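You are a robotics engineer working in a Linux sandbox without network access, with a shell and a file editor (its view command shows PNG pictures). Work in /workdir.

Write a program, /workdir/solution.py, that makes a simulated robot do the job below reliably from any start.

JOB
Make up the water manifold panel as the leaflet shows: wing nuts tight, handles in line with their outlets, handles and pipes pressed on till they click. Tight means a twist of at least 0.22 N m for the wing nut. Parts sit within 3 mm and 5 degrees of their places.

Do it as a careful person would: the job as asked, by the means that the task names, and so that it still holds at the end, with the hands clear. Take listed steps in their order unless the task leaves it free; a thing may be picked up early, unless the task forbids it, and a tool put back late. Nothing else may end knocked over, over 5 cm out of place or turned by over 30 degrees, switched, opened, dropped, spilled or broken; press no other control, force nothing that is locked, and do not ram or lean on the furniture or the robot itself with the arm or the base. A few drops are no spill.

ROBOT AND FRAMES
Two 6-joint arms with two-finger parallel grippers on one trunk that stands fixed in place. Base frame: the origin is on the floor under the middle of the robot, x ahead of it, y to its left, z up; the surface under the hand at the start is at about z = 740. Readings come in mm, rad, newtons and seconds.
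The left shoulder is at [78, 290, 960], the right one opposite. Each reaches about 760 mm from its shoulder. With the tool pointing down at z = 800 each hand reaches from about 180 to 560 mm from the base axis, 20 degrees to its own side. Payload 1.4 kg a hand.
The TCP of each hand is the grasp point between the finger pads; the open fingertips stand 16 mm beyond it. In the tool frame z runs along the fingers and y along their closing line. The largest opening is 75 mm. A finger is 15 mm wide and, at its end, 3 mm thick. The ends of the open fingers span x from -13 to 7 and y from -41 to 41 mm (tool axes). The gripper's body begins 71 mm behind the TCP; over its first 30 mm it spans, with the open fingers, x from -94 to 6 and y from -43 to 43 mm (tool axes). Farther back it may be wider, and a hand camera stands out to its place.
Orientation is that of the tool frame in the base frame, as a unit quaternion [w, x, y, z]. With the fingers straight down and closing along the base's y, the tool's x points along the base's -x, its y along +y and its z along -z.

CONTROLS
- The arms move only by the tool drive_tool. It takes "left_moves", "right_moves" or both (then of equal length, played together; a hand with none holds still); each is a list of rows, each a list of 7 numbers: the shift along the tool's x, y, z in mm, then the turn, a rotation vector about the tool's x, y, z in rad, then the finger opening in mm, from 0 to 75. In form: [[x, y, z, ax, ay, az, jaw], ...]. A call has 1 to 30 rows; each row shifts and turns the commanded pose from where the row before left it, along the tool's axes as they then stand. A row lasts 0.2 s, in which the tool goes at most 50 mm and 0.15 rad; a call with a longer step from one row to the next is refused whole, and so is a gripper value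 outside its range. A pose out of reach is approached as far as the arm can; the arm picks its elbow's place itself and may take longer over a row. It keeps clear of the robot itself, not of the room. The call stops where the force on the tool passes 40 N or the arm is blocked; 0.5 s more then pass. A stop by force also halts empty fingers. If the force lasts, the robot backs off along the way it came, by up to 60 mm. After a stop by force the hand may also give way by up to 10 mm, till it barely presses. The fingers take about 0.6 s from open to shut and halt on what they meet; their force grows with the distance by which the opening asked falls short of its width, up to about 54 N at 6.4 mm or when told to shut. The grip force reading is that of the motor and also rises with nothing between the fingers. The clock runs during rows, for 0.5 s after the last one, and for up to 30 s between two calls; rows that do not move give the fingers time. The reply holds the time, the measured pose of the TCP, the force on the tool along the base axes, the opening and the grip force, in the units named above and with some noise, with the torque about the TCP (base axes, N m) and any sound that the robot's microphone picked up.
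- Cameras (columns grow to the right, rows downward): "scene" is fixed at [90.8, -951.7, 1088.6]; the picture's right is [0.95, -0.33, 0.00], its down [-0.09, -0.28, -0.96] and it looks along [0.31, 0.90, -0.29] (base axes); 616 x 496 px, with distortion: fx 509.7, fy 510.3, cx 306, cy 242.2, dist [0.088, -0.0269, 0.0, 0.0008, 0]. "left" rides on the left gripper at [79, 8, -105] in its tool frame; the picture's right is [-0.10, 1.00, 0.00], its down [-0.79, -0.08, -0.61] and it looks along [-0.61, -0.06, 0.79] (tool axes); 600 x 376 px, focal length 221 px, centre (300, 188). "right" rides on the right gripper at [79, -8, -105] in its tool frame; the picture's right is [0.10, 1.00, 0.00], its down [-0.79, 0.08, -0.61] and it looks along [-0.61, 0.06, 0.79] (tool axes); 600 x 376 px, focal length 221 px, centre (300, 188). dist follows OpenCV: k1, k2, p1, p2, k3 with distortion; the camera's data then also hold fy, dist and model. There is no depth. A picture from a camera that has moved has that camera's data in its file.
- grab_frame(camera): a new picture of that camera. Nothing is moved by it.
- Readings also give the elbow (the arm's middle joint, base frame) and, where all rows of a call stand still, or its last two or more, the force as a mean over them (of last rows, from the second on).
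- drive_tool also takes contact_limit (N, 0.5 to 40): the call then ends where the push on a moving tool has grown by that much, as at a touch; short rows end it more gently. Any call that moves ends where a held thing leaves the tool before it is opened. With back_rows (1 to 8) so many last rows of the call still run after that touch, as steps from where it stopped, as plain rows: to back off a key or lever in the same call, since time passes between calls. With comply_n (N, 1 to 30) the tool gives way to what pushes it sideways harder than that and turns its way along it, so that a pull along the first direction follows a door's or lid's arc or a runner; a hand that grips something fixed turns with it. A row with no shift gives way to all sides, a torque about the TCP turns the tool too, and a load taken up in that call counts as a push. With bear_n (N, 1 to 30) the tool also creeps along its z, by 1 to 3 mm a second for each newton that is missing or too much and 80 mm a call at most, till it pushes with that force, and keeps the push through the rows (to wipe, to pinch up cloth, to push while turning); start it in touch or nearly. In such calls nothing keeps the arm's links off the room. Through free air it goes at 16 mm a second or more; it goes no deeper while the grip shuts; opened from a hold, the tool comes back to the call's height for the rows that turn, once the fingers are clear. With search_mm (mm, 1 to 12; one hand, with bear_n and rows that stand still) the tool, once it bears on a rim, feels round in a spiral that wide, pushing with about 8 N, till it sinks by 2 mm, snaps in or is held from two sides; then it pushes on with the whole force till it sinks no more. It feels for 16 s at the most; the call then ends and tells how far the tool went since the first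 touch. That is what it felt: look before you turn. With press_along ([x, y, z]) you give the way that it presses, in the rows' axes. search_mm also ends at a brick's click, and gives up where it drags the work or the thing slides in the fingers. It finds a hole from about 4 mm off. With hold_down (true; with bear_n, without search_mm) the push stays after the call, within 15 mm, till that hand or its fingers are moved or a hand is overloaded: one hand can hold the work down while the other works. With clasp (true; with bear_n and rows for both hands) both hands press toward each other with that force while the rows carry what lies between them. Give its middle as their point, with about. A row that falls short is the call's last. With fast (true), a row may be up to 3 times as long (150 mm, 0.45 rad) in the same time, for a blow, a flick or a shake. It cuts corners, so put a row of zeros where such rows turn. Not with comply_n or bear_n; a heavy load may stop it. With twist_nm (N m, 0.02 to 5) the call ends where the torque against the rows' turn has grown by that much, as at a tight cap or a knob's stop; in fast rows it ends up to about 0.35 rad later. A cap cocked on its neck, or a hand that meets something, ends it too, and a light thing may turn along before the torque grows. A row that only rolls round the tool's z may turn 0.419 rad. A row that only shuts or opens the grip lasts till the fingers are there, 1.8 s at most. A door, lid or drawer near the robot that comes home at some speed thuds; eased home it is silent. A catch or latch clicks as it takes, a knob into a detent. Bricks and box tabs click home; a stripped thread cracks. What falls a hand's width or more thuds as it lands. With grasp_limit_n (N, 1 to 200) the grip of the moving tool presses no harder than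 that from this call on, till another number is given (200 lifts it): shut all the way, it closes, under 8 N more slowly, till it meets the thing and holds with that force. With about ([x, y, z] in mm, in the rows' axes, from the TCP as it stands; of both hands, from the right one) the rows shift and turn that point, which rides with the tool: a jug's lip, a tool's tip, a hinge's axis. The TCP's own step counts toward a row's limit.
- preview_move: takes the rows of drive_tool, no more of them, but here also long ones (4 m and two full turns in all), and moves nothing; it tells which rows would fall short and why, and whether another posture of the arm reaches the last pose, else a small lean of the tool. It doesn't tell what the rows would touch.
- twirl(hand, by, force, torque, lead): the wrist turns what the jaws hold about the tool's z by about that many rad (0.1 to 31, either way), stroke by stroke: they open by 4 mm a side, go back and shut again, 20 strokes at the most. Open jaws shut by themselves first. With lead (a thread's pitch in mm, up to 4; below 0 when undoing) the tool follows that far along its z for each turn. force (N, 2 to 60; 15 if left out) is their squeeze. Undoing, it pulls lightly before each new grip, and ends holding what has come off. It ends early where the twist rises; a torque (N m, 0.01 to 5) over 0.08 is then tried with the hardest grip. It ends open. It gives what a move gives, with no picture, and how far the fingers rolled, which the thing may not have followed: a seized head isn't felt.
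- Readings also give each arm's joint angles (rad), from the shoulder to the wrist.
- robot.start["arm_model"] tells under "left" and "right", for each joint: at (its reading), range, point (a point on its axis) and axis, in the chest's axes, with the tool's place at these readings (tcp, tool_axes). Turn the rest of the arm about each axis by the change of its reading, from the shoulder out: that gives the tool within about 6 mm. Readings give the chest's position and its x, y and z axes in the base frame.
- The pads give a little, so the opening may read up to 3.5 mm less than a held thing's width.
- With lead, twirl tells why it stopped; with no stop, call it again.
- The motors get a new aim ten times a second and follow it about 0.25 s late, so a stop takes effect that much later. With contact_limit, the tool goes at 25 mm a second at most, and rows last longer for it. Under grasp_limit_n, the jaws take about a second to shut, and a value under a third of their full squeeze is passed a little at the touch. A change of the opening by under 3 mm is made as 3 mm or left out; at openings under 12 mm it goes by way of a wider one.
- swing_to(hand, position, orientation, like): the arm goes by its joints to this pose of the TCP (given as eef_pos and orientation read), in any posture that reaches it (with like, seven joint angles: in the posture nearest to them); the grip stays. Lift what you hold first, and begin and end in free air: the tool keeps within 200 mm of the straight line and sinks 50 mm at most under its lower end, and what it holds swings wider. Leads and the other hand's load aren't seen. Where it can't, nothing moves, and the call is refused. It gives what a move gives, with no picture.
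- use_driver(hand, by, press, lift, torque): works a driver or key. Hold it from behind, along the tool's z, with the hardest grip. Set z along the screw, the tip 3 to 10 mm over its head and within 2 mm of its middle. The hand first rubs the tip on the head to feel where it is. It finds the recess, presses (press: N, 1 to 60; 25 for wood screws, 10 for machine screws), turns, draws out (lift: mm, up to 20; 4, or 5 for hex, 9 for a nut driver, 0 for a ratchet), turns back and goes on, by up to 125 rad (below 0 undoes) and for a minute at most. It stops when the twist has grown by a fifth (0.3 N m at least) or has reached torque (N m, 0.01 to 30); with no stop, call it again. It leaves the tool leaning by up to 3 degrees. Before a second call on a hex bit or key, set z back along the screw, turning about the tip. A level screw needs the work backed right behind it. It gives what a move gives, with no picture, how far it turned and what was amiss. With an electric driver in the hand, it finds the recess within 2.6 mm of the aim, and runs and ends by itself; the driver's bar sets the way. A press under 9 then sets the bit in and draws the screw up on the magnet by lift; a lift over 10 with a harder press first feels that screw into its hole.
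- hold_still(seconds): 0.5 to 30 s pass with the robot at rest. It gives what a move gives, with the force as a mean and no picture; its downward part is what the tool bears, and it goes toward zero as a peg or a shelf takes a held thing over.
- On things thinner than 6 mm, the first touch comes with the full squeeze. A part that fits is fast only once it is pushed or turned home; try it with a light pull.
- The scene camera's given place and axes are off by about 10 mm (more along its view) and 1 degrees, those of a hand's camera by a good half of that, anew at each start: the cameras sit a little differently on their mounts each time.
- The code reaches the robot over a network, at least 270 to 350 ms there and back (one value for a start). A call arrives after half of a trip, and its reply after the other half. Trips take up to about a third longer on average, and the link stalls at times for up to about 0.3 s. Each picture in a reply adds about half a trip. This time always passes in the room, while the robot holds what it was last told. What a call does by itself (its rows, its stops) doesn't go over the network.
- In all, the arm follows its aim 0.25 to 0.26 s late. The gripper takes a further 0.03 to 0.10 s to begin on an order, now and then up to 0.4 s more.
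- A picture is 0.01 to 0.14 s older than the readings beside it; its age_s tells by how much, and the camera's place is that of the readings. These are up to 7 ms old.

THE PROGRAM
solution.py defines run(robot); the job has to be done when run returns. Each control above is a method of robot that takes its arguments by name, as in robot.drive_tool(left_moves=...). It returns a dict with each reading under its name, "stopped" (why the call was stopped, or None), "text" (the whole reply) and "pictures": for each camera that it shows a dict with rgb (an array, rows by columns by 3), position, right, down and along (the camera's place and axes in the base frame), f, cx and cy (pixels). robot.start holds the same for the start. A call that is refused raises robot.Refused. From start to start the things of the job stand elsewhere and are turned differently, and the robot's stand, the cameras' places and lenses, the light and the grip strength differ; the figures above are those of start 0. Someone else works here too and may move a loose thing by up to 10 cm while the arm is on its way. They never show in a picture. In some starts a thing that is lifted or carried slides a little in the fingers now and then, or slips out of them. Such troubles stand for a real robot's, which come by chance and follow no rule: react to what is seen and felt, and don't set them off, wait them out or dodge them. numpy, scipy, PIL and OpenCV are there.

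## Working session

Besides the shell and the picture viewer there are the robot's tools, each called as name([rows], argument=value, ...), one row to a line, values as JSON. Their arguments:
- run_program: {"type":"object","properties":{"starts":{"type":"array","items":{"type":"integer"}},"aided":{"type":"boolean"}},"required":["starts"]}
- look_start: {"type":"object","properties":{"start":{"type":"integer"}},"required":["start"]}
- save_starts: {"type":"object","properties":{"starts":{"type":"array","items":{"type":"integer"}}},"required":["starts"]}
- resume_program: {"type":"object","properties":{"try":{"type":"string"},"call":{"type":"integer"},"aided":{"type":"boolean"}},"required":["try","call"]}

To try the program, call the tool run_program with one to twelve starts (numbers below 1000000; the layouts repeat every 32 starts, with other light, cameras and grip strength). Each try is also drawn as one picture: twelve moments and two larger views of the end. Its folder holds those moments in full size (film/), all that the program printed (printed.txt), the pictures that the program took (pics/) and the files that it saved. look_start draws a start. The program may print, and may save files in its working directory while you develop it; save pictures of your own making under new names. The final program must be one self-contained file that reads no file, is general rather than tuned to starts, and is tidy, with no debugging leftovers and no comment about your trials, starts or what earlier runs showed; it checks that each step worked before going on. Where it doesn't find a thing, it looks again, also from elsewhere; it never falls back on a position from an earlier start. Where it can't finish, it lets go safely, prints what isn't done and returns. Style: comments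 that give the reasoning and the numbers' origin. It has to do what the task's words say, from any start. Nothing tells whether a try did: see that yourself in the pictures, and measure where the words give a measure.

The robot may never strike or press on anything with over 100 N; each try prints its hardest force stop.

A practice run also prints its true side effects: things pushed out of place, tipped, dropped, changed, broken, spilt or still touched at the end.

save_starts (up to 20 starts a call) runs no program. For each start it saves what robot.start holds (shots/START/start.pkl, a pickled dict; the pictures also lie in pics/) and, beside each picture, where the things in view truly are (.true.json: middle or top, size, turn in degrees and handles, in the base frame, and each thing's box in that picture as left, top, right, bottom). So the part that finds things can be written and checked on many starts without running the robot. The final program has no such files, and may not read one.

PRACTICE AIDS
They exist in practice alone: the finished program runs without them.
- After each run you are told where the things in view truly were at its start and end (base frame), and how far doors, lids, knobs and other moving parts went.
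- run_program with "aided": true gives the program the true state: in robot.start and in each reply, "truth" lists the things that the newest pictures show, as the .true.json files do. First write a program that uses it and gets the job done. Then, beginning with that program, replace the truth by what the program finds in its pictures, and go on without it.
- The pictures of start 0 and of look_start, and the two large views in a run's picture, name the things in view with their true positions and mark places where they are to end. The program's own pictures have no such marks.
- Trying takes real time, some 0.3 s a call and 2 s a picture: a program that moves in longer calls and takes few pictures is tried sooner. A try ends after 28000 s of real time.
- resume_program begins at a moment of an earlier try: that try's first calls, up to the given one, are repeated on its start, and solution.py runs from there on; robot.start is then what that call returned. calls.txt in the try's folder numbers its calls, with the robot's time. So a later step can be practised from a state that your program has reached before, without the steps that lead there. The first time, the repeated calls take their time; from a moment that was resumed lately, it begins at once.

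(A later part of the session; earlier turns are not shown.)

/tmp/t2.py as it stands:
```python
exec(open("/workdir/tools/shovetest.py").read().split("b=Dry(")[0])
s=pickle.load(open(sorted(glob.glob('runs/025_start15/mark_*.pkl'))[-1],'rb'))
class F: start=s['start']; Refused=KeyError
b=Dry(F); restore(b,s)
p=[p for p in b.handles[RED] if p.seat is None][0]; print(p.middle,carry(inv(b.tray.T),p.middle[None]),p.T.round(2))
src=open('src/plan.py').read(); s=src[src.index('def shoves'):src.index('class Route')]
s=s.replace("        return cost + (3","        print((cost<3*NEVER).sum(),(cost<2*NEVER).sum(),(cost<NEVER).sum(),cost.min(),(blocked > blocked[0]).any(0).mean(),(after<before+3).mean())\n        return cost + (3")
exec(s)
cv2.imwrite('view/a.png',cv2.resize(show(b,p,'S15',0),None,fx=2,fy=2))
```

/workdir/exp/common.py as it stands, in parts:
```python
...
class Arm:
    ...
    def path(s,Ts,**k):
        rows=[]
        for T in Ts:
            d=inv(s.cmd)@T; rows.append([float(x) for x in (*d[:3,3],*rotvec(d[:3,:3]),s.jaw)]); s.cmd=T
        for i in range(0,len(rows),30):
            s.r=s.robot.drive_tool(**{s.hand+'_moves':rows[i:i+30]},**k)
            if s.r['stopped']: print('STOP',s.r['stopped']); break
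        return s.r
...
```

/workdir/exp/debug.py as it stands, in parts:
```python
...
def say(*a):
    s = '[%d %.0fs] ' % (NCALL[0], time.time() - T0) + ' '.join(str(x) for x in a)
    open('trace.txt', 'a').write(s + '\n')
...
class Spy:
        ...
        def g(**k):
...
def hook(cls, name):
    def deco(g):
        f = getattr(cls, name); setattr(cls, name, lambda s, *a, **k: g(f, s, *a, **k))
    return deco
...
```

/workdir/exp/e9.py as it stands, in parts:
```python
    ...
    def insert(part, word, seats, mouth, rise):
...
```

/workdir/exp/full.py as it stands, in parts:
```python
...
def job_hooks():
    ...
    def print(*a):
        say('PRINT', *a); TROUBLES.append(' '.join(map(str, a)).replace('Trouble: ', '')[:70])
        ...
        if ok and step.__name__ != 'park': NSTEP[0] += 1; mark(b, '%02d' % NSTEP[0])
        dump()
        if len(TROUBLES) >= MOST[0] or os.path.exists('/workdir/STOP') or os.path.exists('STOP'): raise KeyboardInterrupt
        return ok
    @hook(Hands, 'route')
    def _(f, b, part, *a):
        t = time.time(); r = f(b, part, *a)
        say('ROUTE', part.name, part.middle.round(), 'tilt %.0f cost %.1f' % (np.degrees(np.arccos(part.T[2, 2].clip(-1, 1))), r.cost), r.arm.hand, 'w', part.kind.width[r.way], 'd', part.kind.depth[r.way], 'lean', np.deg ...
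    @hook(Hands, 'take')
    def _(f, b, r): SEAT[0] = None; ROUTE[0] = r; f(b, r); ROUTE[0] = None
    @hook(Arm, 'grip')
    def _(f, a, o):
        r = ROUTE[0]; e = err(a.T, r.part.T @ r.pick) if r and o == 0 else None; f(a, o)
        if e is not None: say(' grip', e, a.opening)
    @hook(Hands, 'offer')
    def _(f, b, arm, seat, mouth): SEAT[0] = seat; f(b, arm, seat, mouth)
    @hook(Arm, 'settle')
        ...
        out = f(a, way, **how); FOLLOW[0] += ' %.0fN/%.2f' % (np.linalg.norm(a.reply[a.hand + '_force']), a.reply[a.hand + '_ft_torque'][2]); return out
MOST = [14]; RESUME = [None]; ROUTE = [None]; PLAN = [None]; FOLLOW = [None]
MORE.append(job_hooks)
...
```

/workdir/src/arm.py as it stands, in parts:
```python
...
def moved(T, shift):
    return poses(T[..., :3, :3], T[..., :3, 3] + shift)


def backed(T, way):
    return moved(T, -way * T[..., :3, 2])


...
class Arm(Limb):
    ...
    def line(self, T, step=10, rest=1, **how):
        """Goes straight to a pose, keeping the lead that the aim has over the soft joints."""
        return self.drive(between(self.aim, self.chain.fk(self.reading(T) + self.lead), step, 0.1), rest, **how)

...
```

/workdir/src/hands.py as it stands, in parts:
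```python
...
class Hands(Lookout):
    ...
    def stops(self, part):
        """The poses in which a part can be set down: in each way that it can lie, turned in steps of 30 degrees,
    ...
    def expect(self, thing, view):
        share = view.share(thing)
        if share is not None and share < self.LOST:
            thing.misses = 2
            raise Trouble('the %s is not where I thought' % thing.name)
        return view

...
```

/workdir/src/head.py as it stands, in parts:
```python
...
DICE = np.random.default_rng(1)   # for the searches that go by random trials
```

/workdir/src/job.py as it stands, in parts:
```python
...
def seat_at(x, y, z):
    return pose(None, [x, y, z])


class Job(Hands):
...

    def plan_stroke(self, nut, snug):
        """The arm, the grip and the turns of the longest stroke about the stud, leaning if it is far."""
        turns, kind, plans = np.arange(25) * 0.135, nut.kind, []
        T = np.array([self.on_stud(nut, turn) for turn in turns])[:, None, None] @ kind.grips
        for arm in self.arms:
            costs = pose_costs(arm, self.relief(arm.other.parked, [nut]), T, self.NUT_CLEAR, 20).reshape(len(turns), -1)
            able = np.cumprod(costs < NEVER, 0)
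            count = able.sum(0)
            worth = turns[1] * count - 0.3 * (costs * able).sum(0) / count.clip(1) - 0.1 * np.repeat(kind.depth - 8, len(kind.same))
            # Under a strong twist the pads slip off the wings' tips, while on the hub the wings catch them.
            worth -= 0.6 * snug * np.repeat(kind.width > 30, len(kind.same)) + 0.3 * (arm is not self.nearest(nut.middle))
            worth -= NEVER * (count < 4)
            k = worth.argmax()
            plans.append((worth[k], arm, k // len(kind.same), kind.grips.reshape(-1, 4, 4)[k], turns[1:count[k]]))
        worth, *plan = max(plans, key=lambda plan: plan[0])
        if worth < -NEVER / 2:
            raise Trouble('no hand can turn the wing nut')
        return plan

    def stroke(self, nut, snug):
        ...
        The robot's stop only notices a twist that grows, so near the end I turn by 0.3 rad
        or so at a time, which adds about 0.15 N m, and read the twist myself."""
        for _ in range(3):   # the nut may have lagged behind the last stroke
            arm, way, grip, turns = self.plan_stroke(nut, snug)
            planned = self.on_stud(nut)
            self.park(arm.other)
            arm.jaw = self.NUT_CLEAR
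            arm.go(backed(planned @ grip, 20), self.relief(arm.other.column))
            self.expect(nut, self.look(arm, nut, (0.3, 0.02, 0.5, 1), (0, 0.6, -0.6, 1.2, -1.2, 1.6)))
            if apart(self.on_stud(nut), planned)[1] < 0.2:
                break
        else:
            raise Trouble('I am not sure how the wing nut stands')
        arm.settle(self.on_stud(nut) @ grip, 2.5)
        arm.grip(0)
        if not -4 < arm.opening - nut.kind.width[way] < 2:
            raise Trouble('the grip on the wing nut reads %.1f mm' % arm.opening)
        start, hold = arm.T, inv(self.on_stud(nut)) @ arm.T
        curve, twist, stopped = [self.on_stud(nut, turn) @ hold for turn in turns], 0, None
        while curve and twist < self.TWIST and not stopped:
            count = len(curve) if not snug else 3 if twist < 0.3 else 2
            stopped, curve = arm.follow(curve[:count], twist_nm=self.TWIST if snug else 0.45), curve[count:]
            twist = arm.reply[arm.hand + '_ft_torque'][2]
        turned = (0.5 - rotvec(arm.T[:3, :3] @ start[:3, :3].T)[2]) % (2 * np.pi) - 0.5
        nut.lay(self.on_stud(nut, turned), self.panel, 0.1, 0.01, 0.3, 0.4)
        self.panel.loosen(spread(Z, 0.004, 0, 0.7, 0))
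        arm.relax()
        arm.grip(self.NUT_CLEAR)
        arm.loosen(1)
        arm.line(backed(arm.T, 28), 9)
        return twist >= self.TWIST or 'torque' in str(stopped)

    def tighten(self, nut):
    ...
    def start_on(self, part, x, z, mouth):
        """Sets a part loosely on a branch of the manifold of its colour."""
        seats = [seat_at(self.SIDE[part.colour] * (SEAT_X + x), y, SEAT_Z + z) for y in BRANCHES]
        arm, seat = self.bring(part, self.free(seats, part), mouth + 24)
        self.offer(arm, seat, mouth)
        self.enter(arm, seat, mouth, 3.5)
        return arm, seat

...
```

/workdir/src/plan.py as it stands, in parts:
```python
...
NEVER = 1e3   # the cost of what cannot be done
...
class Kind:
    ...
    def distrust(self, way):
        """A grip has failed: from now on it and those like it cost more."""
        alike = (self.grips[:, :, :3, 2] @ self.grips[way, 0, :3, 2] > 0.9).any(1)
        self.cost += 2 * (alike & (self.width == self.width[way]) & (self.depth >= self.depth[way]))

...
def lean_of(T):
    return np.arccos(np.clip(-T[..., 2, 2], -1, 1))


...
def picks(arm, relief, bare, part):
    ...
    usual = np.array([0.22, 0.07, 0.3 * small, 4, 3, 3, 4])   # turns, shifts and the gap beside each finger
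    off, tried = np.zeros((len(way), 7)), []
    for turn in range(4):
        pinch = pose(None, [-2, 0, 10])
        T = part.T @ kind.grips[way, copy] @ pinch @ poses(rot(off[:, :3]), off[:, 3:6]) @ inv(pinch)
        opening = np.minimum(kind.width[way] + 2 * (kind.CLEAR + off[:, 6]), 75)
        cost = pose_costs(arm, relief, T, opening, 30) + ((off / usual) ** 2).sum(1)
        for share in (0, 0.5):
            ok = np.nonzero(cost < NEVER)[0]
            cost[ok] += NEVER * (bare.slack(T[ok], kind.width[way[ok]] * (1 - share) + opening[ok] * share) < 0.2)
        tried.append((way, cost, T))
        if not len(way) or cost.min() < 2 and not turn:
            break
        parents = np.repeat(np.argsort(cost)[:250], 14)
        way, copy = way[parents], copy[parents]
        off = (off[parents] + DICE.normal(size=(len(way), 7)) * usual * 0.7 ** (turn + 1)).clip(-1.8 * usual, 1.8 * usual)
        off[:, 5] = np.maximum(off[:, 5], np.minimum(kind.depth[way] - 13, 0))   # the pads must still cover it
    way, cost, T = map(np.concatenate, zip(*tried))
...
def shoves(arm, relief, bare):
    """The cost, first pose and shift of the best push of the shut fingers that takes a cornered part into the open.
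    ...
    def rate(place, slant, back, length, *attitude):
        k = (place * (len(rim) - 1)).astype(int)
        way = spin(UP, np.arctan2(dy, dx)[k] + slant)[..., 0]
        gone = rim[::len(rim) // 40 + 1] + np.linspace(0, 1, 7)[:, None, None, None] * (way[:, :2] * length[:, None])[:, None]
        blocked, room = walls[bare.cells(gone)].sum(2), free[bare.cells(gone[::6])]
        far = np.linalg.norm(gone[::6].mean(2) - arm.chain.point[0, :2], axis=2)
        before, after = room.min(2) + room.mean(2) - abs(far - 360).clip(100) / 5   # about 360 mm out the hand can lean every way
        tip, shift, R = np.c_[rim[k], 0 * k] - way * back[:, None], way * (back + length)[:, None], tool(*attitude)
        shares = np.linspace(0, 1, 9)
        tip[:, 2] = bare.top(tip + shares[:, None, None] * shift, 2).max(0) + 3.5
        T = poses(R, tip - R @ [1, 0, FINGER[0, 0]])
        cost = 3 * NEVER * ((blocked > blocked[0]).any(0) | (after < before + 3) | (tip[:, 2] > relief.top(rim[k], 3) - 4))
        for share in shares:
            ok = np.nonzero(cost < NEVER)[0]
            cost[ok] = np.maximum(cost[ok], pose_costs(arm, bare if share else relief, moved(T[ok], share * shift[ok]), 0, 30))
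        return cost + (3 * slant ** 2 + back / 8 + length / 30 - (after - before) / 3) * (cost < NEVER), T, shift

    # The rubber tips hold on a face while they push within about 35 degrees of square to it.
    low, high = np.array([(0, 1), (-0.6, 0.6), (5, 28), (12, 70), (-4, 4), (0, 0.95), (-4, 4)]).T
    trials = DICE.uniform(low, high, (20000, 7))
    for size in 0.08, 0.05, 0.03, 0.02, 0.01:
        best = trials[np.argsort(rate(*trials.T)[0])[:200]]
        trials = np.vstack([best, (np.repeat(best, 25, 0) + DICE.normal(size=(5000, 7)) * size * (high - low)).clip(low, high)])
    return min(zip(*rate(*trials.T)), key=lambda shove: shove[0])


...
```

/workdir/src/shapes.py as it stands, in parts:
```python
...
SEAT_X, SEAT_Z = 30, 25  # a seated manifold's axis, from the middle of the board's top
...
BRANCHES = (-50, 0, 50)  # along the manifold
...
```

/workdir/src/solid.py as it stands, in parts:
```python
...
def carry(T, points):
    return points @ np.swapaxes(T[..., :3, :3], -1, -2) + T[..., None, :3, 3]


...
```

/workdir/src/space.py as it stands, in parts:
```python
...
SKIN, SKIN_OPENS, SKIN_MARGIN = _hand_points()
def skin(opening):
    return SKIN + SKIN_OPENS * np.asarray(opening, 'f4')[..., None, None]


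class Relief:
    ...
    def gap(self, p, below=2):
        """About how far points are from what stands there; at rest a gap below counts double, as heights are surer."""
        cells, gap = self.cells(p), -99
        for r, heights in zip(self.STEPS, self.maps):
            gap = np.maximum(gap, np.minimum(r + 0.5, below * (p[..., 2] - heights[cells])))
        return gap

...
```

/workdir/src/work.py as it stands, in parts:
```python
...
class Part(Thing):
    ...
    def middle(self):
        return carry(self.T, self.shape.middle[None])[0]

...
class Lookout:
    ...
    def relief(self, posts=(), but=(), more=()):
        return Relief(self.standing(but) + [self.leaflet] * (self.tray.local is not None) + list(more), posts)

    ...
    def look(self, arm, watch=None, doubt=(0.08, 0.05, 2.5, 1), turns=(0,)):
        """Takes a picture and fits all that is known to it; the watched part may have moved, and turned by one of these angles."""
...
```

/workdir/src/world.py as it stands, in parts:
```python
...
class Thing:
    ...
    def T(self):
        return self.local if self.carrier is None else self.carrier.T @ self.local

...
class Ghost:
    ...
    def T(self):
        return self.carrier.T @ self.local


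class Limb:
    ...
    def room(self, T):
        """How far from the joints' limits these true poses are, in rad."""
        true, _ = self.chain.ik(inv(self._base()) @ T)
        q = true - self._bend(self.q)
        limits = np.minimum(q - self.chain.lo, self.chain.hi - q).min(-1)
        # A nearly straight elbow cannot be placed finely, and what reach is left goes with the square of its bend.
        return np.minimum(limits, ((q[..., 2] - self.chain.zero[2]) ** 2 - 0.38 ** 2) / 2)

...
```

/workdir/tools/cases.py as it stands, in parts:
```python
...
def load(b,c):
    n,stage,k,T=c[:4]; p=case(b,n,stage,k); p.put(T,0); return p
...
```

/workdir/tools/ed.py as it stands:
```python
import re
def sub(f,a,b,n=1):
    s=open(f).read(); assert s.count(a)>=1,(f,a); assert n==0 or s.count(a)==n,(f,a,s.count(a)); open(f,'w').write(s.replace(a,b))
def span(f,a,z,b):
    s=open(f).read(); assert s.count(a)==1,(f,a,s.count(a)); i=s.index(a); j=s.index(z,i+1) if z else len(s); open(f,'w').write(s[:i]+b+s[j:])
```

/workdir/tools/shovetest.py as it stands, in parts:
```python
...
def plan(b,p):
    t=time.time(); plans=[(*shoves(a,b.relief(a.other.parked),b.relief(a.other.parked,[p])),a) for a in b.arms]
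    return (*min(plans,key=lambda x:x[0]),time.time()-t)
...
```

View /workdir/view/a.png

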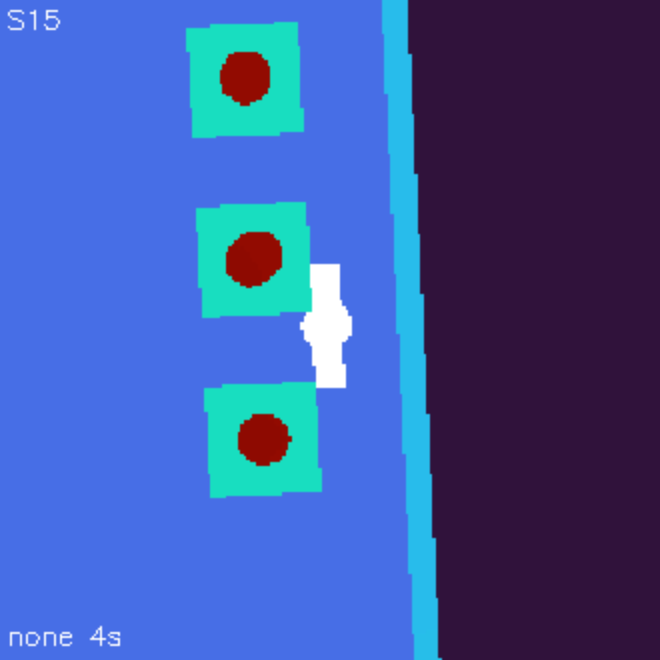

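```bash
cd /workdir; cat >> /tmp/t2.py <<'E'
a=b.arms[1]
for k in range(3):
    R,B=b.relief(a.other.parked),b.relief(a.other.parked,[p]); exec(src[src.index('def shoves'):src.index('class Route')]); c,T,s=shoves(a,R,B); print(c,T[:3].round(2),s,np.degrees(lean_of(T)))
    for sh in (0,.25,.5,1):
      for w in (0,14,35):
        U=backed(moved(T,sh*s),w); g=(B if sh else R).gap(carry(U,skin(0)))/SKIN_MARGIN; i=g.argmin(); print(sh,w,round(g[i],2),SKIN[i],carry(U,SKIN[i][None])[0].round(),a.room(U).round(2),end=' | ')
      print()
E
export OMP_NUM_THREADS=1; python3 /tmp/t2.py | tail -21
```

```text
1000.0011471390724 [[  -0.16   -0.99    0.06  544.37]
 [  -0.84    0.1    -0.54 -475.29]
 [   0.53   -0.14   -0.84  769.73]] [ -5.37 -30.3    0.  ] 32.93359813284892
0 0 0.55 [-2.02  5.83 -8.  ] [ 538. -469.  775.] 0.44 | 0 14 1.28 [-132.   15. -165.] [ 540. -267.  848.] 0.44 | 0 35 1.94 [-132.   15. -135.] [ 541. -272.  841.] 0.44 | 
0.25 0 -8.06 [6.1  3.02 6.  ] [ 539. -491.  767.] 0.45 | 0.25 14 0.94 [-3.46  3.02  6.  ] [ 540. -475.  774.] 0.45 | 0.25 35 2.45 [  75.  -17. -116.] [ 539. -466.  938.] 0.45 | 
0.5 0 -14.25 [ 6.3  2.3 10. ] [ 539. -501.  764.] 0.43 | 0.5 14 -5.5 [ 5.5  1.5 15.5] [ 539. -496.  771.] 0.45 | 0.5 35 2.45 [  75.  -17. -116.] [ 537. -473.  938.] 0.47 | 
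1 0 -27.08 [ -3.97  12.74 -27.  ] [ 525. -486.  789.] 0.39 | 1 14 -29.98 [ -2.67   9.9  -20.  ] [ 528. -484.  796.] 0.41 | 1 35 -21.8 [  5.59   7.5  -14.  ] [ 528. -483.  813.] 0.44 | 
1000.0003348469734 [[  -0.08   -0.98    0.15  548.48]
 [  -0.83   -0.01   -0.56 -485.03]
 [   0.55   -0.17   -0.82  769.36]] [ -4.69 -18.25   0.  ] 35.17802218204558
0 0 0.55 [ -8.78   7.5  -14.  ] [ 540. -470.  775.] 0.31 | 0 14 2.05 [  5.48  12.74 -27.  ] [ 529. -467.  804.] 0.33 | 0 35 2.45 [  75.  -17. -116.] [ 536. -463.  937.] 0.35 | 
0.25 0 0.37 [  5.33  15.84 -34.  ] [ 526. -475.  797.] 0.29 | 0.25 14 1.16 [-14.05   4.75  -3.  ] [ 541. -469.  775.] 0.31 | 0.25 35 2.45 [  75.  -17. -116.] [ 535. -468.  937.] 0.34 | 
0.5 0 -22.69 [  5.33  15.84 -34.  ] [ 525. -480.  797.] 0.28 | 0.5 14 0.41 [  5.48  12.74 -27.  ] [ 527. -476.  804.] 0.3 | 0.5 35 2.33 [  5.54   9.9  -20.  ] [ 528. -468.  816.] 0.33 | 
1 0 -27.08 [ -3.97  12.74 -27.  ] [ 527. -485.  787.] 0.26 | 1 14 -24.79 [ -3.97  12.74 -27.  ] [ 525. -477.  798.] 0.28 | 1 35 -17.5 [  5.54   9.9  -20.  ] [ 525. -477.  816.] 0.31 | 
1000.0007516026496 [[  -0.49   -0.84    0.26  547.45]
 [  -0.77    0.27   -0.58 -470.84]
 [   0.41   -0.48   -0.77  768.84]] [  0.17 -32.54   0.  ] 39.246901993274086
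0 0 0.55 [ 5.67  5.83 -8.  ] [ 538. -469.  775.] 0.7 | 0 14 1.28 [-132.   15. -165.] [ 553. -262.  846.] 0.72 | 0 35 1.94 [-132.   15. -135.] [ 556. -267.  839.] 0.75 | 
0.25 0 0.23 [-20.65  -4.75  -3.  ] [ 561. -463.  765.] 0.68 | 0.25 14 1.57 [1.32 3.02 6.  ] [ 542. -475.  774.] 0.7 | 0.25 35 2.45 [  75.  -17. -116.] [ 486. -454.  925.] 0.73 | 
0.5 0 -5.2 [-25.07  -5.83  -8.  ] [ 563. -465.  767.] 0.66 | 0.5 14 1.57 [1.32 3.02 6.  ] [ 542. -483.  774.] 0.68 | 0.5 35 2.45 [  75.  -17. -116.] [ 487. -462.  925.] 0.71 | 
1 0 -27.08 [  5.48  12.74 -27.  ] [ 527. -489.  786.] 0.62 | 1 14 -30.76 [  5.54   9.9  -20.  ] [ 528. -485.  793.] 0.64 | 1 35 0.18 [  5.59   7.5  -14.  ] [ 526. -477.  806.] 0.67 | 
```

```bash
cd /workdir; cat > /tmp/e4.py <<'E'
import sys; sys.path.insert(0,'/workdir/tools')
from ed import *
P,H,W,J='src/plan.py','src/hands.py','src/work.py','src/job.py'
sub(P,"ok = np.nonzero(cost < NEVER)[0]\n            cost[ok] = np.maximum","ok = np.nonzero(cost < 2 * NEVER)[0]\n            cost[ok] = np.maximum")
span(P,"    for size in 0.08, 0.05","    return min(zip(*rate",'''    for size in 0.4, 0.25, 0.15, 0.1, 0.06, 0.04, 0.02, 0.01:   # each young trial differs from its parent in some respects
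        best = trials[np.argsort(rate(*trials.T)[0])[:120]]
        steps = DICE.normal(size=(2400, 7)) * (DICE.random((2400, 7)) < 0.4) * size * (high - low)
        trials = np.vstack([best, (np.repeat(best, 20, 0) + steps).clip(low, high)])
''')
sub(P,"- abs(far - 360).clip(100) / 5   # about 360 mm out the hand can lean every way","- ((far - 360) / 35) ** 2   # about 360 mm out the hand can lean every way")
sub(P,"shares = np.linspace(0, 1, 9)","shares = np.linspace(0, 1, 7)")
E
python3 /tmp/e4.py; export OMP_NUM_THREADS=1; time python3 /tmp/t2.py | tail -21 | cut -c1-260
```

```text
-8.063472433536157 [[   0.31    0.95    0.08  504.58]
 [   0.94   -0.3    -0.17 -517.38]
 [  -0.14    0.13   -0.98  772.66]] [-72.08  18.2    0.  ] 10.952275775406854
0 0 1.36 [-5.22 -3.74  2.  ] [ 500. -522.  771.] 0.48 | 0 14 1.99 [  5.    2.7 -61. ] [ 503. -501.  846.] 0.48 | 0 35 2.45 [  75.  -17. -116.] [ 500. -416.  908.] 0.48 | 
0.25 0 1.92 [  6.   25.8 -71. ] [ 507. -503.  845.] 0.63 | 0.25 14 2.03 [  5.  31. -61.] [ 511. -504.  850.] 0.63 | 0.25 35 2.45 [  75.  -17. -116.] [ 482. -411.  908.] 0.62 | 
0.5 0 1.92 [  6.  43. -71.] [ 505. -503.  847.] 0.74 | 0.5 14 2.45 [  75.  -17. -116.] [ 465. -410.  888.] 0.74 | 0.5 35 2.45 [  75.  -17. -116.] [ 464. -407.  908.] 0.73 | 
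1 0 2.45 [  75.  -17. -116.] [ 430. -404.  874.] 0.77 | 1 14 2.45 [  75.  -17. -116.] [ 429. -401.  888.] 0.76 | 1 35 2.45 [  75.  -17. -116.] [ 428. -398.  908.] 0.76 | 
-7.5275381126536995 [[   0.06    0.99    0.15  505.53]
 [   0.99   -0.03   -0.16 -517.31]
 [  -0.15    0.16   -0.97  772.57]] [-69.72  19.62   0.  ] 12.840541643616994
0 0 1.25 [  6.   25.8 -71. ] [ 520. -501.  845.] 0.5 | 0 14 1.45 [  5.1   25.05 -51.  ] [ 521. -503.  839.] 0.51 | 0 35 1.83 [  5.33  15.84 -34.  ] [ 511. -501.  842.] 0.51 | 
0.25 0 1.3 [  5.  31. -61.] [ 510. -499.  836.] 0.64 | 0.25 14 2.09 [  5.  31. -61.] [ 508. -496.  850.] 0.65 | 0.25 35 2.45 [  75.  -17. -116.] [ 453. -413.  905.] 0.65 | 
0.5 0 1.32 [  6.  43. -71.] [ 503. -491.  848.] 0.78 | 0.5 14 2.45 [  75.  -17. -116.] [ 438. -412.  885.] 0.79 | 0.5 35 2.45 [  75.  -17. -116.] [ 435. -409.  905.] 0.79 | 
1 0 2.45 [  75.  -17. -116.] [ 406. -404.  871.] 1.03 | 1 14 2.45 [  75.  -17. -116.] [ 403. -402.  885.] 1.03 | 1 35 2.45 [  75.  -17. -116.] [ 400. -399.  905.] 0.97 | 
-7.852554506250884 [[   0.13    0.98    0.16  503.88]
 [   0.98   -0.1    -0.16 -517.77]
 [  -0.14    0.18   -0.97  772.54]] [-68.91  18.81   0.  ] 13.149589842963291
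0 0 1.25 [  6.   25.8 -71. ] [ 519. -503.  845.] 0.54 | 0 14 2.23 [  5.1   25.05 -51.  ] [ 519. -505.  839.] 0.55 | 0 35 2.45 [  75.  -17. -116.] [ 473. -418.  906.] 0.56 | 
0.25 0 1.52 [  6.  43. -71.] [ 518. -500.  848.] 0.68 | 0.25 14 2.23 [  5.1   25.05 -51.  ] [ 502. -500.  839.] 0.69 | 0.25 35 2.45 [  75.  -17. -116.] [ 456. -413.  906.] 0.7 | 
0.5 0 1.92 [  6.  43. -71.] [ 501. -495.  848.] 0.82 | 0.5 14 2.45 [  75.  -17. -116.] [ 442. -412.  885.] 0.83 | 0.5 35 2.45 [  75.  -17. -116.] [ 438. -408.  906.] 0.84 | 
1 0 2.45 [  75.  -17. -116.] [ 409. -405.  872.] 0.97 | 1 14 2.45 [  75.  -17. -116.] [ 407. -402.  885.] 0.97 | 1 35 2.45 [  75.  -17. -116.] [ 404. -399.  906.] 0.97 | 
real	0m55.735s
user	0m51.862s
sys	0m1.496s
```

```bash
cd /workdir; export OMP_NUM_THREADS=1; time python3 tools/shovetest.py
```

```text
real	4m13.361s
user	4m3.395s
sys	0m8.017s
```

View /workdir/view/a.png

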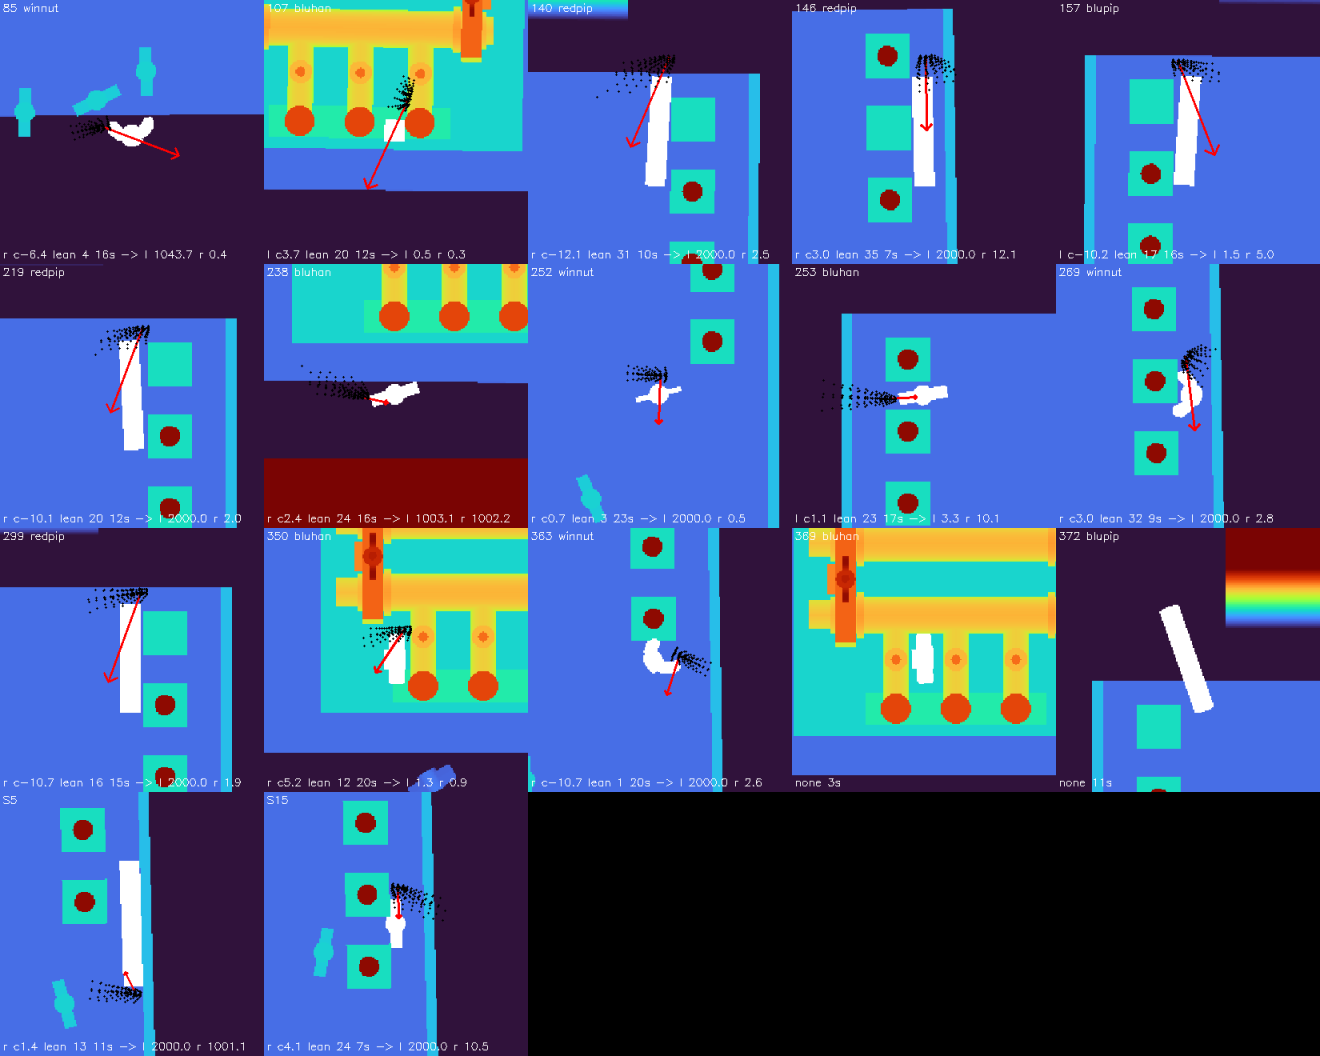

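```bash
cd /workdir; grep -h "CHECK.*manifold" runs/02[56]_*/trace.txt | cut -c1-140; python3 - <<'E'
import pickle,glob,numpy as np
np.set_printoptions(suppress=True,precision=1)
for d in sorted(glob.glob('runs/02[356]_*')):
    m=sorted(glob.glob(d+'/mark_*.pkl'))
    if len(m)<8: continue
    s=pickle.load(open(m[-1],'rb'))
    print(d,[ (t['local'][:3,3]-t['seat'][:3,3]) for t in s['m'] if t.get('seat') is not None and abs(t['seat'][2,3]-25)<.1])
E
```

```text
[166 333s] CHECK hot manifold [ 0.4 -1.   1.3] t0.6 y0.1 true-est [ 0.8  0.  -1.7] yaw 0 tilt 0
[202 449s] CHECK cold manifold [0.1 0.5 0.7] t0.1 y0.1 true-est [ 0.2  0.  -1.3] yaw 0 tilt 0
[120 302s] CHECK cold manifold [-0.  -0.7  0.1] t0.1 y0.1 true-est [ 0.6 -0.5 -0.7] yaw 0 tilt 0
[162 425s] CHECK hot manifold [-0.2  0.3 -0.3] t0.9 y0.1 true-est [ 0.7 -0.6 -0.9] yaw 0 tilt 0
[109 278s] CHECK hot manifold [0.4 0.1 1.1] t0.5 y0.1 true-est [ 0.   0.6 -1.6] yaw 0 tilt 0
[137 391s] CHECK cold manifold [ 0.1  0.3 -0.5] t0.9 y0.1 true-est [ 0.4 -0.5 -0.6] yaw 0 tilt 0
[104 271s] CHECK cold manifold [-0.3  0.1  0.8] t0.1 y-0.0 true-est [ 0.3  0.5 -1.4] yaw 0 tilt 0
[133 371s] CHECK hot manifold [-0.1 -0.   0.4] t1.4 y-0.1 true-est [ 0.2 -1.  -0.1] yaw 0 tilt 0
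[103 238s] CHECK hot manifold [ 0.6  0.  -0.1] t0.8 y-0.1 true-est [-0.1 -0.2 -1. ] yaw 0 tilt 0
[131 321s] CHECK cold manifold [-0.7  0.3  0.2] t0.3 y0.1 true-est [ 0.3 -0.5 -1. ] yaw 0 tilt 0
[116 290s] CHECK hot manifold [0.7 0.2 0.6] t0.9 y0.1 true-est [-0.2  0.6 -1.4] yaw 0 tilt 0
[142 360s] CHECK cold manifold [ 0.1 -0.2  0.1] t0.8 y0.0 true-est [-0.6  0.  -1.2] yaw 0 tilt 0
[113 261s] CHECK hot manifold [-0.1  0.1  0.1] t0.3 y0.2 true-est [-0.5 -0.4 -0.7] yaw 0 tilt 0
[144 355s] CHECK cold manifold [-0.3  0.6  0.4] t0.2 y0.1 true-est [-1.1  0.2 -1.1] yaw 0 tilt 0
[132 325s] CHECK hot manifold [ 0.  -0.3  1.2] t0.7 y0.4 true-est [ 0.4 -0.2 -1.5] yaw 0 tilt 0
[165 454s] CHECK cold manifold [-0.1  0.2 -0.4] t0.9 y0.3 true-est [ 0.6 -0.3 -0.7] yaw 0 tilt 0
runs/023_start0 [array([ 0.6,  0.4, -0.3]), array([-0.2,  0.3,  0.3])]
runs/023_start2 [array([ 0.5,  0.4, -0. ]), array([-0.3, -1.3,  0. ])]
runs/025_start15 [array([ 0.6, -0.6,  0.3]), array([0.2, 0.9, 0.1])]
runs/025_start16 [array([-0.1,  0.8, -0.1]), array([ 0.1, -0.6,  0.1])]
runs/025_start28 [array([0.6, 0.7, 0.2]), array([0.2, 0.5, 0.2])]
runs/026_start0 [array([ 0.6, -0. , -0.2]), array([-0.6,  0.3,  0.4])]
runs/026_start13 [array([0.6, 0.5, 0.1]), array([-0.2,  0.3, -0.1])]
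runs/026_start28 [array([0.1, 0.1, 0.2]), array([-0.1,  0.1,  0.3])]
```

```bash
cd /workdir; python3 - <<'E'
import pickle,glob,numpy as np,collections
names=None
for d in sorted(glob.glob('runs/02[356]_*')):
    L=pickle.load(open(d+'/log.pkl','rb')); sh=collections.defaultdict(list); mx=collections.Counter()
    for v in L['views']:
        for i,t in enumerate(v['m']):
            if t.get('seat') is not None:
                z=t['seat'][2,3]; k={25:'man',40:'bar',58:'nut',39:'han',37:'pipe'}[int(z)]
                mx[k]=max(mx[k],t['misses'])
                if i in v['report'] and v['report'][i][1]>25: sh[k].append(v['report'][i][0])
    print(d,{k:(len(a),np.percentile(a,[5,50]).round(2).tolist(),mx[k]) for k,a in sh.items()})
E
```

```text
runs/023_start0 {'man': (358, [0.53, 0.69], np.int64(1)), 'bar': (254, [0.66, 0.82], 0), 'nut': (200, [0.12, 0.73], np.int64(19)), 'han': (286, [0.36, 0.58], np.int64(5)), 'pipe': (112, [0.53, 0.81], 0)}
runs/023_start16 {'man': (28, [0.51, 0.67], np.int64(1)), 'bar': (4, [0.76, 0.82], 0)}
runs/023_start2 {'man': (383, [0.63, 0.78], 0), 'bar': (289, [0.7, 0.81], 0), 'nut': (209, [0.16, 0.8], np.int64(9)), 'han': (386, [0.51, 0.7], 0), 'pipe': (174, [0.82, 0.93], 0)}
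runs/023_start28 {}
runs/025_start15 {'man': (560, [0.52, 0.66], 0), 'bar': (437, [0.58, 0.8], 0), 'nut': (306, [0.33, 0.74], np.int64(12)), 'han': (313, [0.26, 0.46], np.int64(19))}
runs/025_start16 {'man': (250, [0.5, 0.64], np.int64(1)), 'bar': (164, [0.64, 0.77], 0), 'nut': (123, [0.32, 0.59], np.int64(8)), 'han': (102, [0.25, 0.5], np.int64(8))}
runs/025_start28 {'man': (405, [0.49, 0.65], np.int64(2)), 'bar': (297, [0.48, 0.75], np.int64(1)), 'nut': (205, [0.53, 0.79], np.int64(2)), 'han': (166, [0.37, 0.55], np.int64(2))}
runs/025_start5 {'man': (28, [0.5, 0.7], 0), 'bar': (6, [0.84, 0.85], 0)}
runs/026_start0 {'man': (239, [0.52, 0.73], np.int64(1)), 'bar': (172, [0.71, 0.84], 0), 'nut': (98, [0.7, 0.86], 0), 'han': (134, [0.45, 0.65], 0), 'pipe': (7, [0.9, 0.92], 0)}
runs/026_start13 {'man': (213, [0.58, 0.74], np.int64(1)), 'bar': (155, [0.66, 0.82], 0), 'nut': (72, [0.64, 0.87], np.int64(1)), 'han': (124, [0.45, 0.68], np.int64(1)), 'pipe': (9, [0.74, 0.87], 0)}
runs/026_start24 {'man': (63, [0.49, 0.67], 0), 'bar': (18, [0.68, 0.83], 0), 'nut': (1, [0.79, 0.79], 0)}
runs/026_start28 {'man': (217, [0.49, 0.66], np.int64(1)), 'bar': (139, [0.65, 0.83], 0), 'nut': (83, [0.6, 0.82], 0), 'han': (160, [0.42, 0.6], np.int64(1)), 'pipe': (9, [0.85, 0.9], 0)}
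```

```bash
cd /workdir; cat > /tmp/e5.py <<'E'
import sys; sys.path.insert(0,'/workdir/tools')
from ed import *
P,H,W,J='src/plan.py','src/hands.py','src/work.py','src/job.py'
sub(J,"""        seats = [seat_at(self.SIDE[part.colour] * (SEAT_X + x), y, SEAT_Z + z) for y in BRANCHES]
""","""        manifold, = self.manifolds[part.colour]
        x0, y0 = (inv(self.panel.T) @ manifold.T)[:2, 3]   # it has a millimetre or two of play in its saddles
        seats = [seat_at(x0 + self.SIDE[part.colour] * x, y0 + y, SEAT_Z + z) for y in BRANCHES]
""")
sub(J,"""            self.expect(nut, self.look(arm, nut, (0.3, 0.02, 0.5, 1), (0, 0.6, -0.6, 1.2, -1.2, 1.6)))
""","""            self.watch_nut(arm, nut)
""")
sub(J,"""    def plan_stroke(self""","""    def watch_nut(self, arm, nut):
        self.expect(nut, self.look(arm, nut, (0.3, 0.02, 0.5, 1), (0, 0.6, -0.6, 1.2, -1.2, 1.6)))

    def plan_stroke(self""")
sub(J,"""        arm.line(backed(arm.T, 28), 9)
        return twist >= self.TWIST or 'torque' in str(stopped)
""","""        arm.line(backed(arm.T, 28), 9, 3 if stalled else 1)
        if stalled:
            self.watch_nut(arm, nut)
        return stalled
""")
sub(J,"""        turned = (0.5 - rotvec""","""        stalled = twist >= self.TWIST or 'torque' in str(stopped)
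        turned = (0.5 - rotvec""")
sub('exp/full.py',"""    @hook(Hands, 'take')""","""    @hook(Hands, 'shove')
    def _(f, b, part): say('SHOVE', part.name, part.middle.round()); f(b, part); say('SHOVED', part.middle.round())
    @hook(Hands, 'take')""")
sub('exp/full.py',"FOLLOW = [None]","FOLLOW = ['']")
E
python3 /tmp/e5.py
export OMP_NUM_THREADS=1; time python3 tools/plantest.py '[24,16]' 7; sh tools/mk.sh full
```

```text
24 [ 540. -190.] 34s N12r48>40 [r 3.2 w37 l10] N8l29>59 [r 1.6 w37 l30] H17r10>10~ H11r36>32~ P8r50>50 P8l50>50 P9l40>40~
16 [391. -97.] 44s H7l12>13 (aside) N8r29>59 [r 3.2 w37 l10] [r 3.1 w37 l0] H9l27>42~
real	1m22.573s
user	1m17.396s
sys	0m5.038s
```

run_program(starts=[5,15,16,24], aided=true)

```text
start 5: the program ran to its end; ended at 3265 s after 1343 calls; force stops 0; side effects: none; picture: runs/027_start5/film.png
truly, at the start (base frame, mm): manifold panel middle [509.0, -185.0, 796.0], turned 96.0 degrees; hot manifold middle [534.0, -398.0, 779.0], turned -178.0 degrees; clamp bar middle [484.0, -560.0, 760.0], turned 92.0 degrees; cold manifold middle [522.0, 47.0, 779.0], turned 2.0 degrees; clamp bar middle [416.0, 151.0, 760.0], turned 2.0 degrees; wing nut middle [360.0, -510.0, 761.0], turned -45.0 degrees; red valve handle middle [364.0, -360.0, 763.0], turned -88.0 degrees; red pipe stub middle [622.0, -518.0, 799.0], turned -88.0 degrees; red valve handle middle [417.0, -504.0, 763.0], turned 106.0 degrees; red pipe stub middle [562.0, -520.0, 799.0], turned -88.0 degrees; red valve handle middle [304.0, -365.0, 748.0], turned 104.0 degrees; red pipe stub middle [502.0, -521.0, 799.0], turned -88.0 degrees; wing nut middle [352.0, 175.0, 764.0], turned -88.0 degrees; blue valve handle middle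 [379.0, 6.0, 763.0], turned 6.0 degrees; blue pipe stub middle [603.0, 172.0, 799.0], turned -88.0 degrees; blue valve handle middle [329.0, -212.0, 763.0], turned 23.0 degrees
truly, at the end (base frame, mm): manifold panel middle [512.0, -183.0, 796.0], turned 96.0 degrees; hot manifold middle [447.0, -194.0, 803.0], turned 95.0 degrees; clamp bar middle [503.0, -91.0, 818.0], turned 93.0 degrees; cold manifold middle [578.0, -183.0, 803.0], turned -85.0 degrees; clamp bar middle [520.0, -275.0, 818.0], turned -84.0 degrees; red valve handle middle [450.0, -238.0, 820.0], turned -84.0 degrees; red pipe stub middle [404.0, -192.0, 854.0], turned -67.0 degrees; red valve handle middle [445.0, -188.0, 820.0], turned 96.0 degrees; red pipe stub middle [400.0, -142.0, 854.0], turned -57.0 degrees; red valve handle middle [441.0, -139.0, 820.0], turned -84.0 degrees; red pipe stub middle [409.0, -242.0, 854.0], turned -44.0 degrees; wing nut middle [521.0, -274.0, 834.0], turned -141.0 degrees; blue valve handle middle [574.0, -127.0, 820.0], turned -84.0 degrees; blue pipe stub middle [615.0, -123.0, 854.0], turned -28.0 degrees; blue valve handle middle [579.0, -177.0, 820.0], turned 96.0 degrees; blue pipe stub middle [620.0, -173.0, 854.0], turned -131.0 degrees
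10 troubles: I find no way to grip the clamp bar and put it in place; I find no way to grip the clamp bar and put it in place; the clamp bar lies otherwise than I planned for; the grip on the clamp bar reads 0.0 mm; I find no way to grip the clamp bar and put it in place; the blue pipe has not clicked; the blue pipe has not clicked; The panel is made up.

start 15: the program ran to its end; ended at 3615 s after 1517 calls; force stops 0; side effects: none; picture: runs/027_start15/film.png
truly, at the start (base frame, mm): manifold panel middle [543.0, -153.0, 796.0], turned -92.0 degrees; hot manifold middle [546.0, -370.0, 779.0], turned -178.0 degrees; clamp bar middle [446.0, -480.0, 760.0], turned 2.0 degrees; cold manifold middle [534.0, 76.0, 779.0], turned 2.0 degrees; clamp bar middle [428.0, 180.0, 760.0], turned 2.0 degrees; wing nut middle [373.0, -432.0, 761.0], turned 7.0 degrees; red valve handle middle [526.0, -455.0, 763.0], turned 80.0 degrees; red pipe stub middle [634.0, -490.0, 799.0], turned -88.0 degrees; red valve handle middle [371.0, -372.0, 763.0], turned 71.0 degrees; red pipe stub middle [574.0, -491.0, 799.0], turned -88.0 degrees; red valve handle middle [550.0, -515.0, 763.0], turned 92.0 degrees; red pipe stub middle [514.0, -493.0, 799.0], turned -88.0 degrees; wing nut middle [357.0, 183.0, 761.0], turned -57.0 degrees; blue valve handle middle [352.0, -122.0, 763.0], turned 130.0 degrees; blue pipe stub middle [615.0, 200.0, 799.0], turned -88.0 degrees; blue valve handle middle [387.0, 67.0, 763.0], turned 6.0 degrees
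truly, at the end (base frame, mm): manifold panel middle [544.0, -151.0, 796.0], turned -92.0 degrees; hot manifold middle [610.0, -147.0, 803.0], turned -92.0 degrees; clamp bar middle [541.0, -243.0, 818.0], turned 89.0 degrees; cold manifold middle [479.0, -144.0, 803.0], turned 88.0 degrees; clamp bar middle [548.0, -59.0, 818.0], turned 92.0 degrees; wing nut middle [548.0, -59.0, 834.0], turned 27.0 degrees; red valve handle middle [613.0, -103.0, 820.0], turned 90.0 degrees; red pipe stub middle [654.0, -105.0, 854.0], turned -41.0 degrees; red valve handle middle [609.0, -203.0, 820.0], turned 89.0 degrees; red pipe stub middle [652.0, -155.0, 854.0], turned -28.0 degrees; red valve handle middle [611.0, -153.0, 820.0], turned -91.0 degrees; red pipe stub middle [650.0, -205.0, 854.0], turned -8.0 degrees; wing nut middle [541.0, -243.0, 834.0], turned -113.0 degrees; blue valve handle middle [478.0, -150.0, 820.0], turned 89.0 degrees; blue pipe stub middle [435.0, -198.0, 854.0], turned -93.0 degrees; blue valve handle middle [476.0, -200.0, 820.0], turned -93.0 degrees
5 troubles: the hot manifold is not where I thought; the clamp bar has turned in the fingers too far to be put in place; the clamp bar has turned in the fingers too far to be put in place; the blue handle does not go onto its seat; the blue pipe has not clicked; The panel is made up.

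start 16: the program ran to its end; ended at 2479 s after 1061 calls; force stops 0; side effects: none; picture: runs/027_start16/film.png
truly, at the start (base frame, mm): manifold panel middle [391.0, -97.0, 796.0], turned -90.0 degrees; hot manifold middle [431.0, -320.0, 779.0], turned 180.0 degrees; clamp bar middle [327.0, -427.0, 760.0], turned 0.0 degrees; cold manifold middle [434.0, 125.0, 779.0], turned 0.0 degrees; clamp bar middle [331.0, 233.0, 760.0], turned 0.0 degrees; wing nut middle [272.0, -420.0, 761.0], turned 14.0 degrees; red valve handle middle [231.0, -253.0, 763.0], turned 165.0 degrees; red pipe stub middle [514.0, -443.0, 799.0], turned -90.0 degrees; red valve handle middle [258.0, -309.0, 763.0], turned -47.0 degrees; red pipe stub middle [454.0, -443.0, 799.0], turned -90.0 degrees; red valve handle middle [261.0, -387.0, 763.0], turned -90.0 degrees; red pipe stub middle [394.0, -442.0, 799.0], turned -90.0 degrees; wing nut middle [268.0, 258.0, 764.0], turned -90.0 degrees; blue valve handle middle [209.0, -40.0, 748.0], turned 141.0 degrees; blue pipe stub middle [518.0, 247.0, 799.0], turned -90.0 degrees; blue valve handle middle [232.0, 100.0, 763.0], turned 155.0 degrees
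truly, at the end (base frame, mm): manifold panel middle [391.0, -96.0, 796.0], turned -90.0 degrees; hot manifold middle [457.0, -91.0, 803.0], turned -90.0 degrees; clamp bar middle [390.0, -189.0, 818.0], turned 89.0 degrees; cold manifold middle [326.0, -91.0, 803.0], turned 90.0 degrees; clamp bar middle [391.0, -4.0, 818.0], turned 89.0 degrees; wing nut middle [391.0, -188.0, 834.0], turned 72.0 degrees; red valve handle middle [459.0, -97.0, 820.0], turned 89.0 degrees; red pipe stub middle [500.0, -48.0, 854.0], turned -46.0 degrees; red valve handle middle [458.0, -147.0, 820.0], turned -91.0 degrees; red pipe stub middle [500.0, -98.0, 854.0], turned 167.0 degrees; red valve handle middle [459.0, -47.0, 820.0], turned -89.0 degrees; red pipe stub middle [499.0, -148.0, 854.0], turned -60.0 degrees; wing nut middle [392.0, -4.0, 834.0], turned -104.0 degrees; blue valve handle middle [324.0, -147.0, 820.0], turned 90.0 degrees; blue pipe stub middle [283.0, -146.0, 854.0], turned -170.0 degrees; blue valve handle middle [325.0, -97.0, 820.0], turned 88.0 degrees
1 troubles: the red handle is not where I thought; The panel is made up.

start 24: the program ran to its end; ended at 5202 s after 1955 calls; force stops 0; side effects: manifold red handle3 on the floor; picture: runs/027_start24/film.png
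truly, at the start (base frame, mm): manifold panel middle [540.0, -190.0, 796.0], turned -90.0 degrees; hot manifold middle [581.0, -413.0, 779.0], turned 180.0 degrees; clamp bar middle [387.0, -447.0, 760.0], turned -145.0 degrees; cold manifold middle [581.0, 33.0, 779.0], turned 0.0 degrees; clamp bar middle [478.0, 140.0, 760.0], turned 0.0 degrees; wing nut middle [471.0, -562.0, 761.0], turned -107.0 degrees; red valve handle middle [357.0, -147.0, 749.0], turned 43.0 degrees; red pipe stub middle [665.0, -535.0, 799.0], turned -90.0 degrees; red valve handle middle [361.0, -541.0, 749.0], turned 21.0 degrees; red pipe stub middle [605.0, -535.0, 799.0], turned -90.0 degrees; red valve handle middle [356.0, -288.0, 748.0], turned -48.0 degrees; red pipe stub middle [545.0, -535.0, 799.0], turned -90.0 degrees; wing nut middle [413.0, 140.0, 761.0], turned -7.0 degrees; blue valve handle middle [423.0, 2.0, 763.0], turned -40.0 degrees; blue pipe stub middle [665.0, 155.0, 799.0], turned -90.0 degrees; blue valve handle middle [376.0, -58.0, 763.0], turned 11.0 degrees
truly, at the end (base frame, mm): manifold panel middle [539.0, -190.0, 796.0], turned -90.0 degrees; hot manifold middle [605.0, -183.0, 803.0], turned -90.0 degrees; clamp bar middle [538.0, -281.0, 818.0], turned -91.0 degrees; cold manifold middle [473.0, -182.0, 803.0], turned 90.0 degrees; clamp bar middle [538.0, -98.0, 818.0], turned -90.0 degrees; wing nut middle [538.0, -282.0, 834.0], turned -135.0 degrees; red valve handle middle [606.0, -239.0, 820.0], turned 90.0 degrees; red pipe stub middle [665.0, -535.0, 799.0], turned -90.0 degrees; red valve handle middle [606.0, -189.0, 820.0], turned -90.0 degrees; red pipe stub middle [605.0, -535.0, 799.0], turned -90.0 degrees; red pipe stub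 middle [545.0, -535.0, 799.0], turned -90.0 degrees; wing nut middle [539.0, -98.0, 834.0], turned -18.0 degrees; blue valve handle middle [472.0, -138.0, 820.0], turned -90.0 degrees; blue pipe stub middle [665.0, 155.0, 799.0], turned -90.0 degrees; blue valve handle middle [472.0, -188.0, 820.0], turned -90.0 degrees; blue pipe stub middle [605.0, 155.0, 799.0], turned -90.0 degrees
ABORTED
13 troubles: the grip on the wing nut reads 9.7 mm; the grip on the wing nut reads 0.0 mm; the grip on the wing nut reads 0.0 mm; the grip on the wing nut reads 0.0 mm; the grip on the wing nut reads 8.6 mm; the grip on the red handle reads 14.8 mm; I do not find a red handle; I do not find a red handle
```

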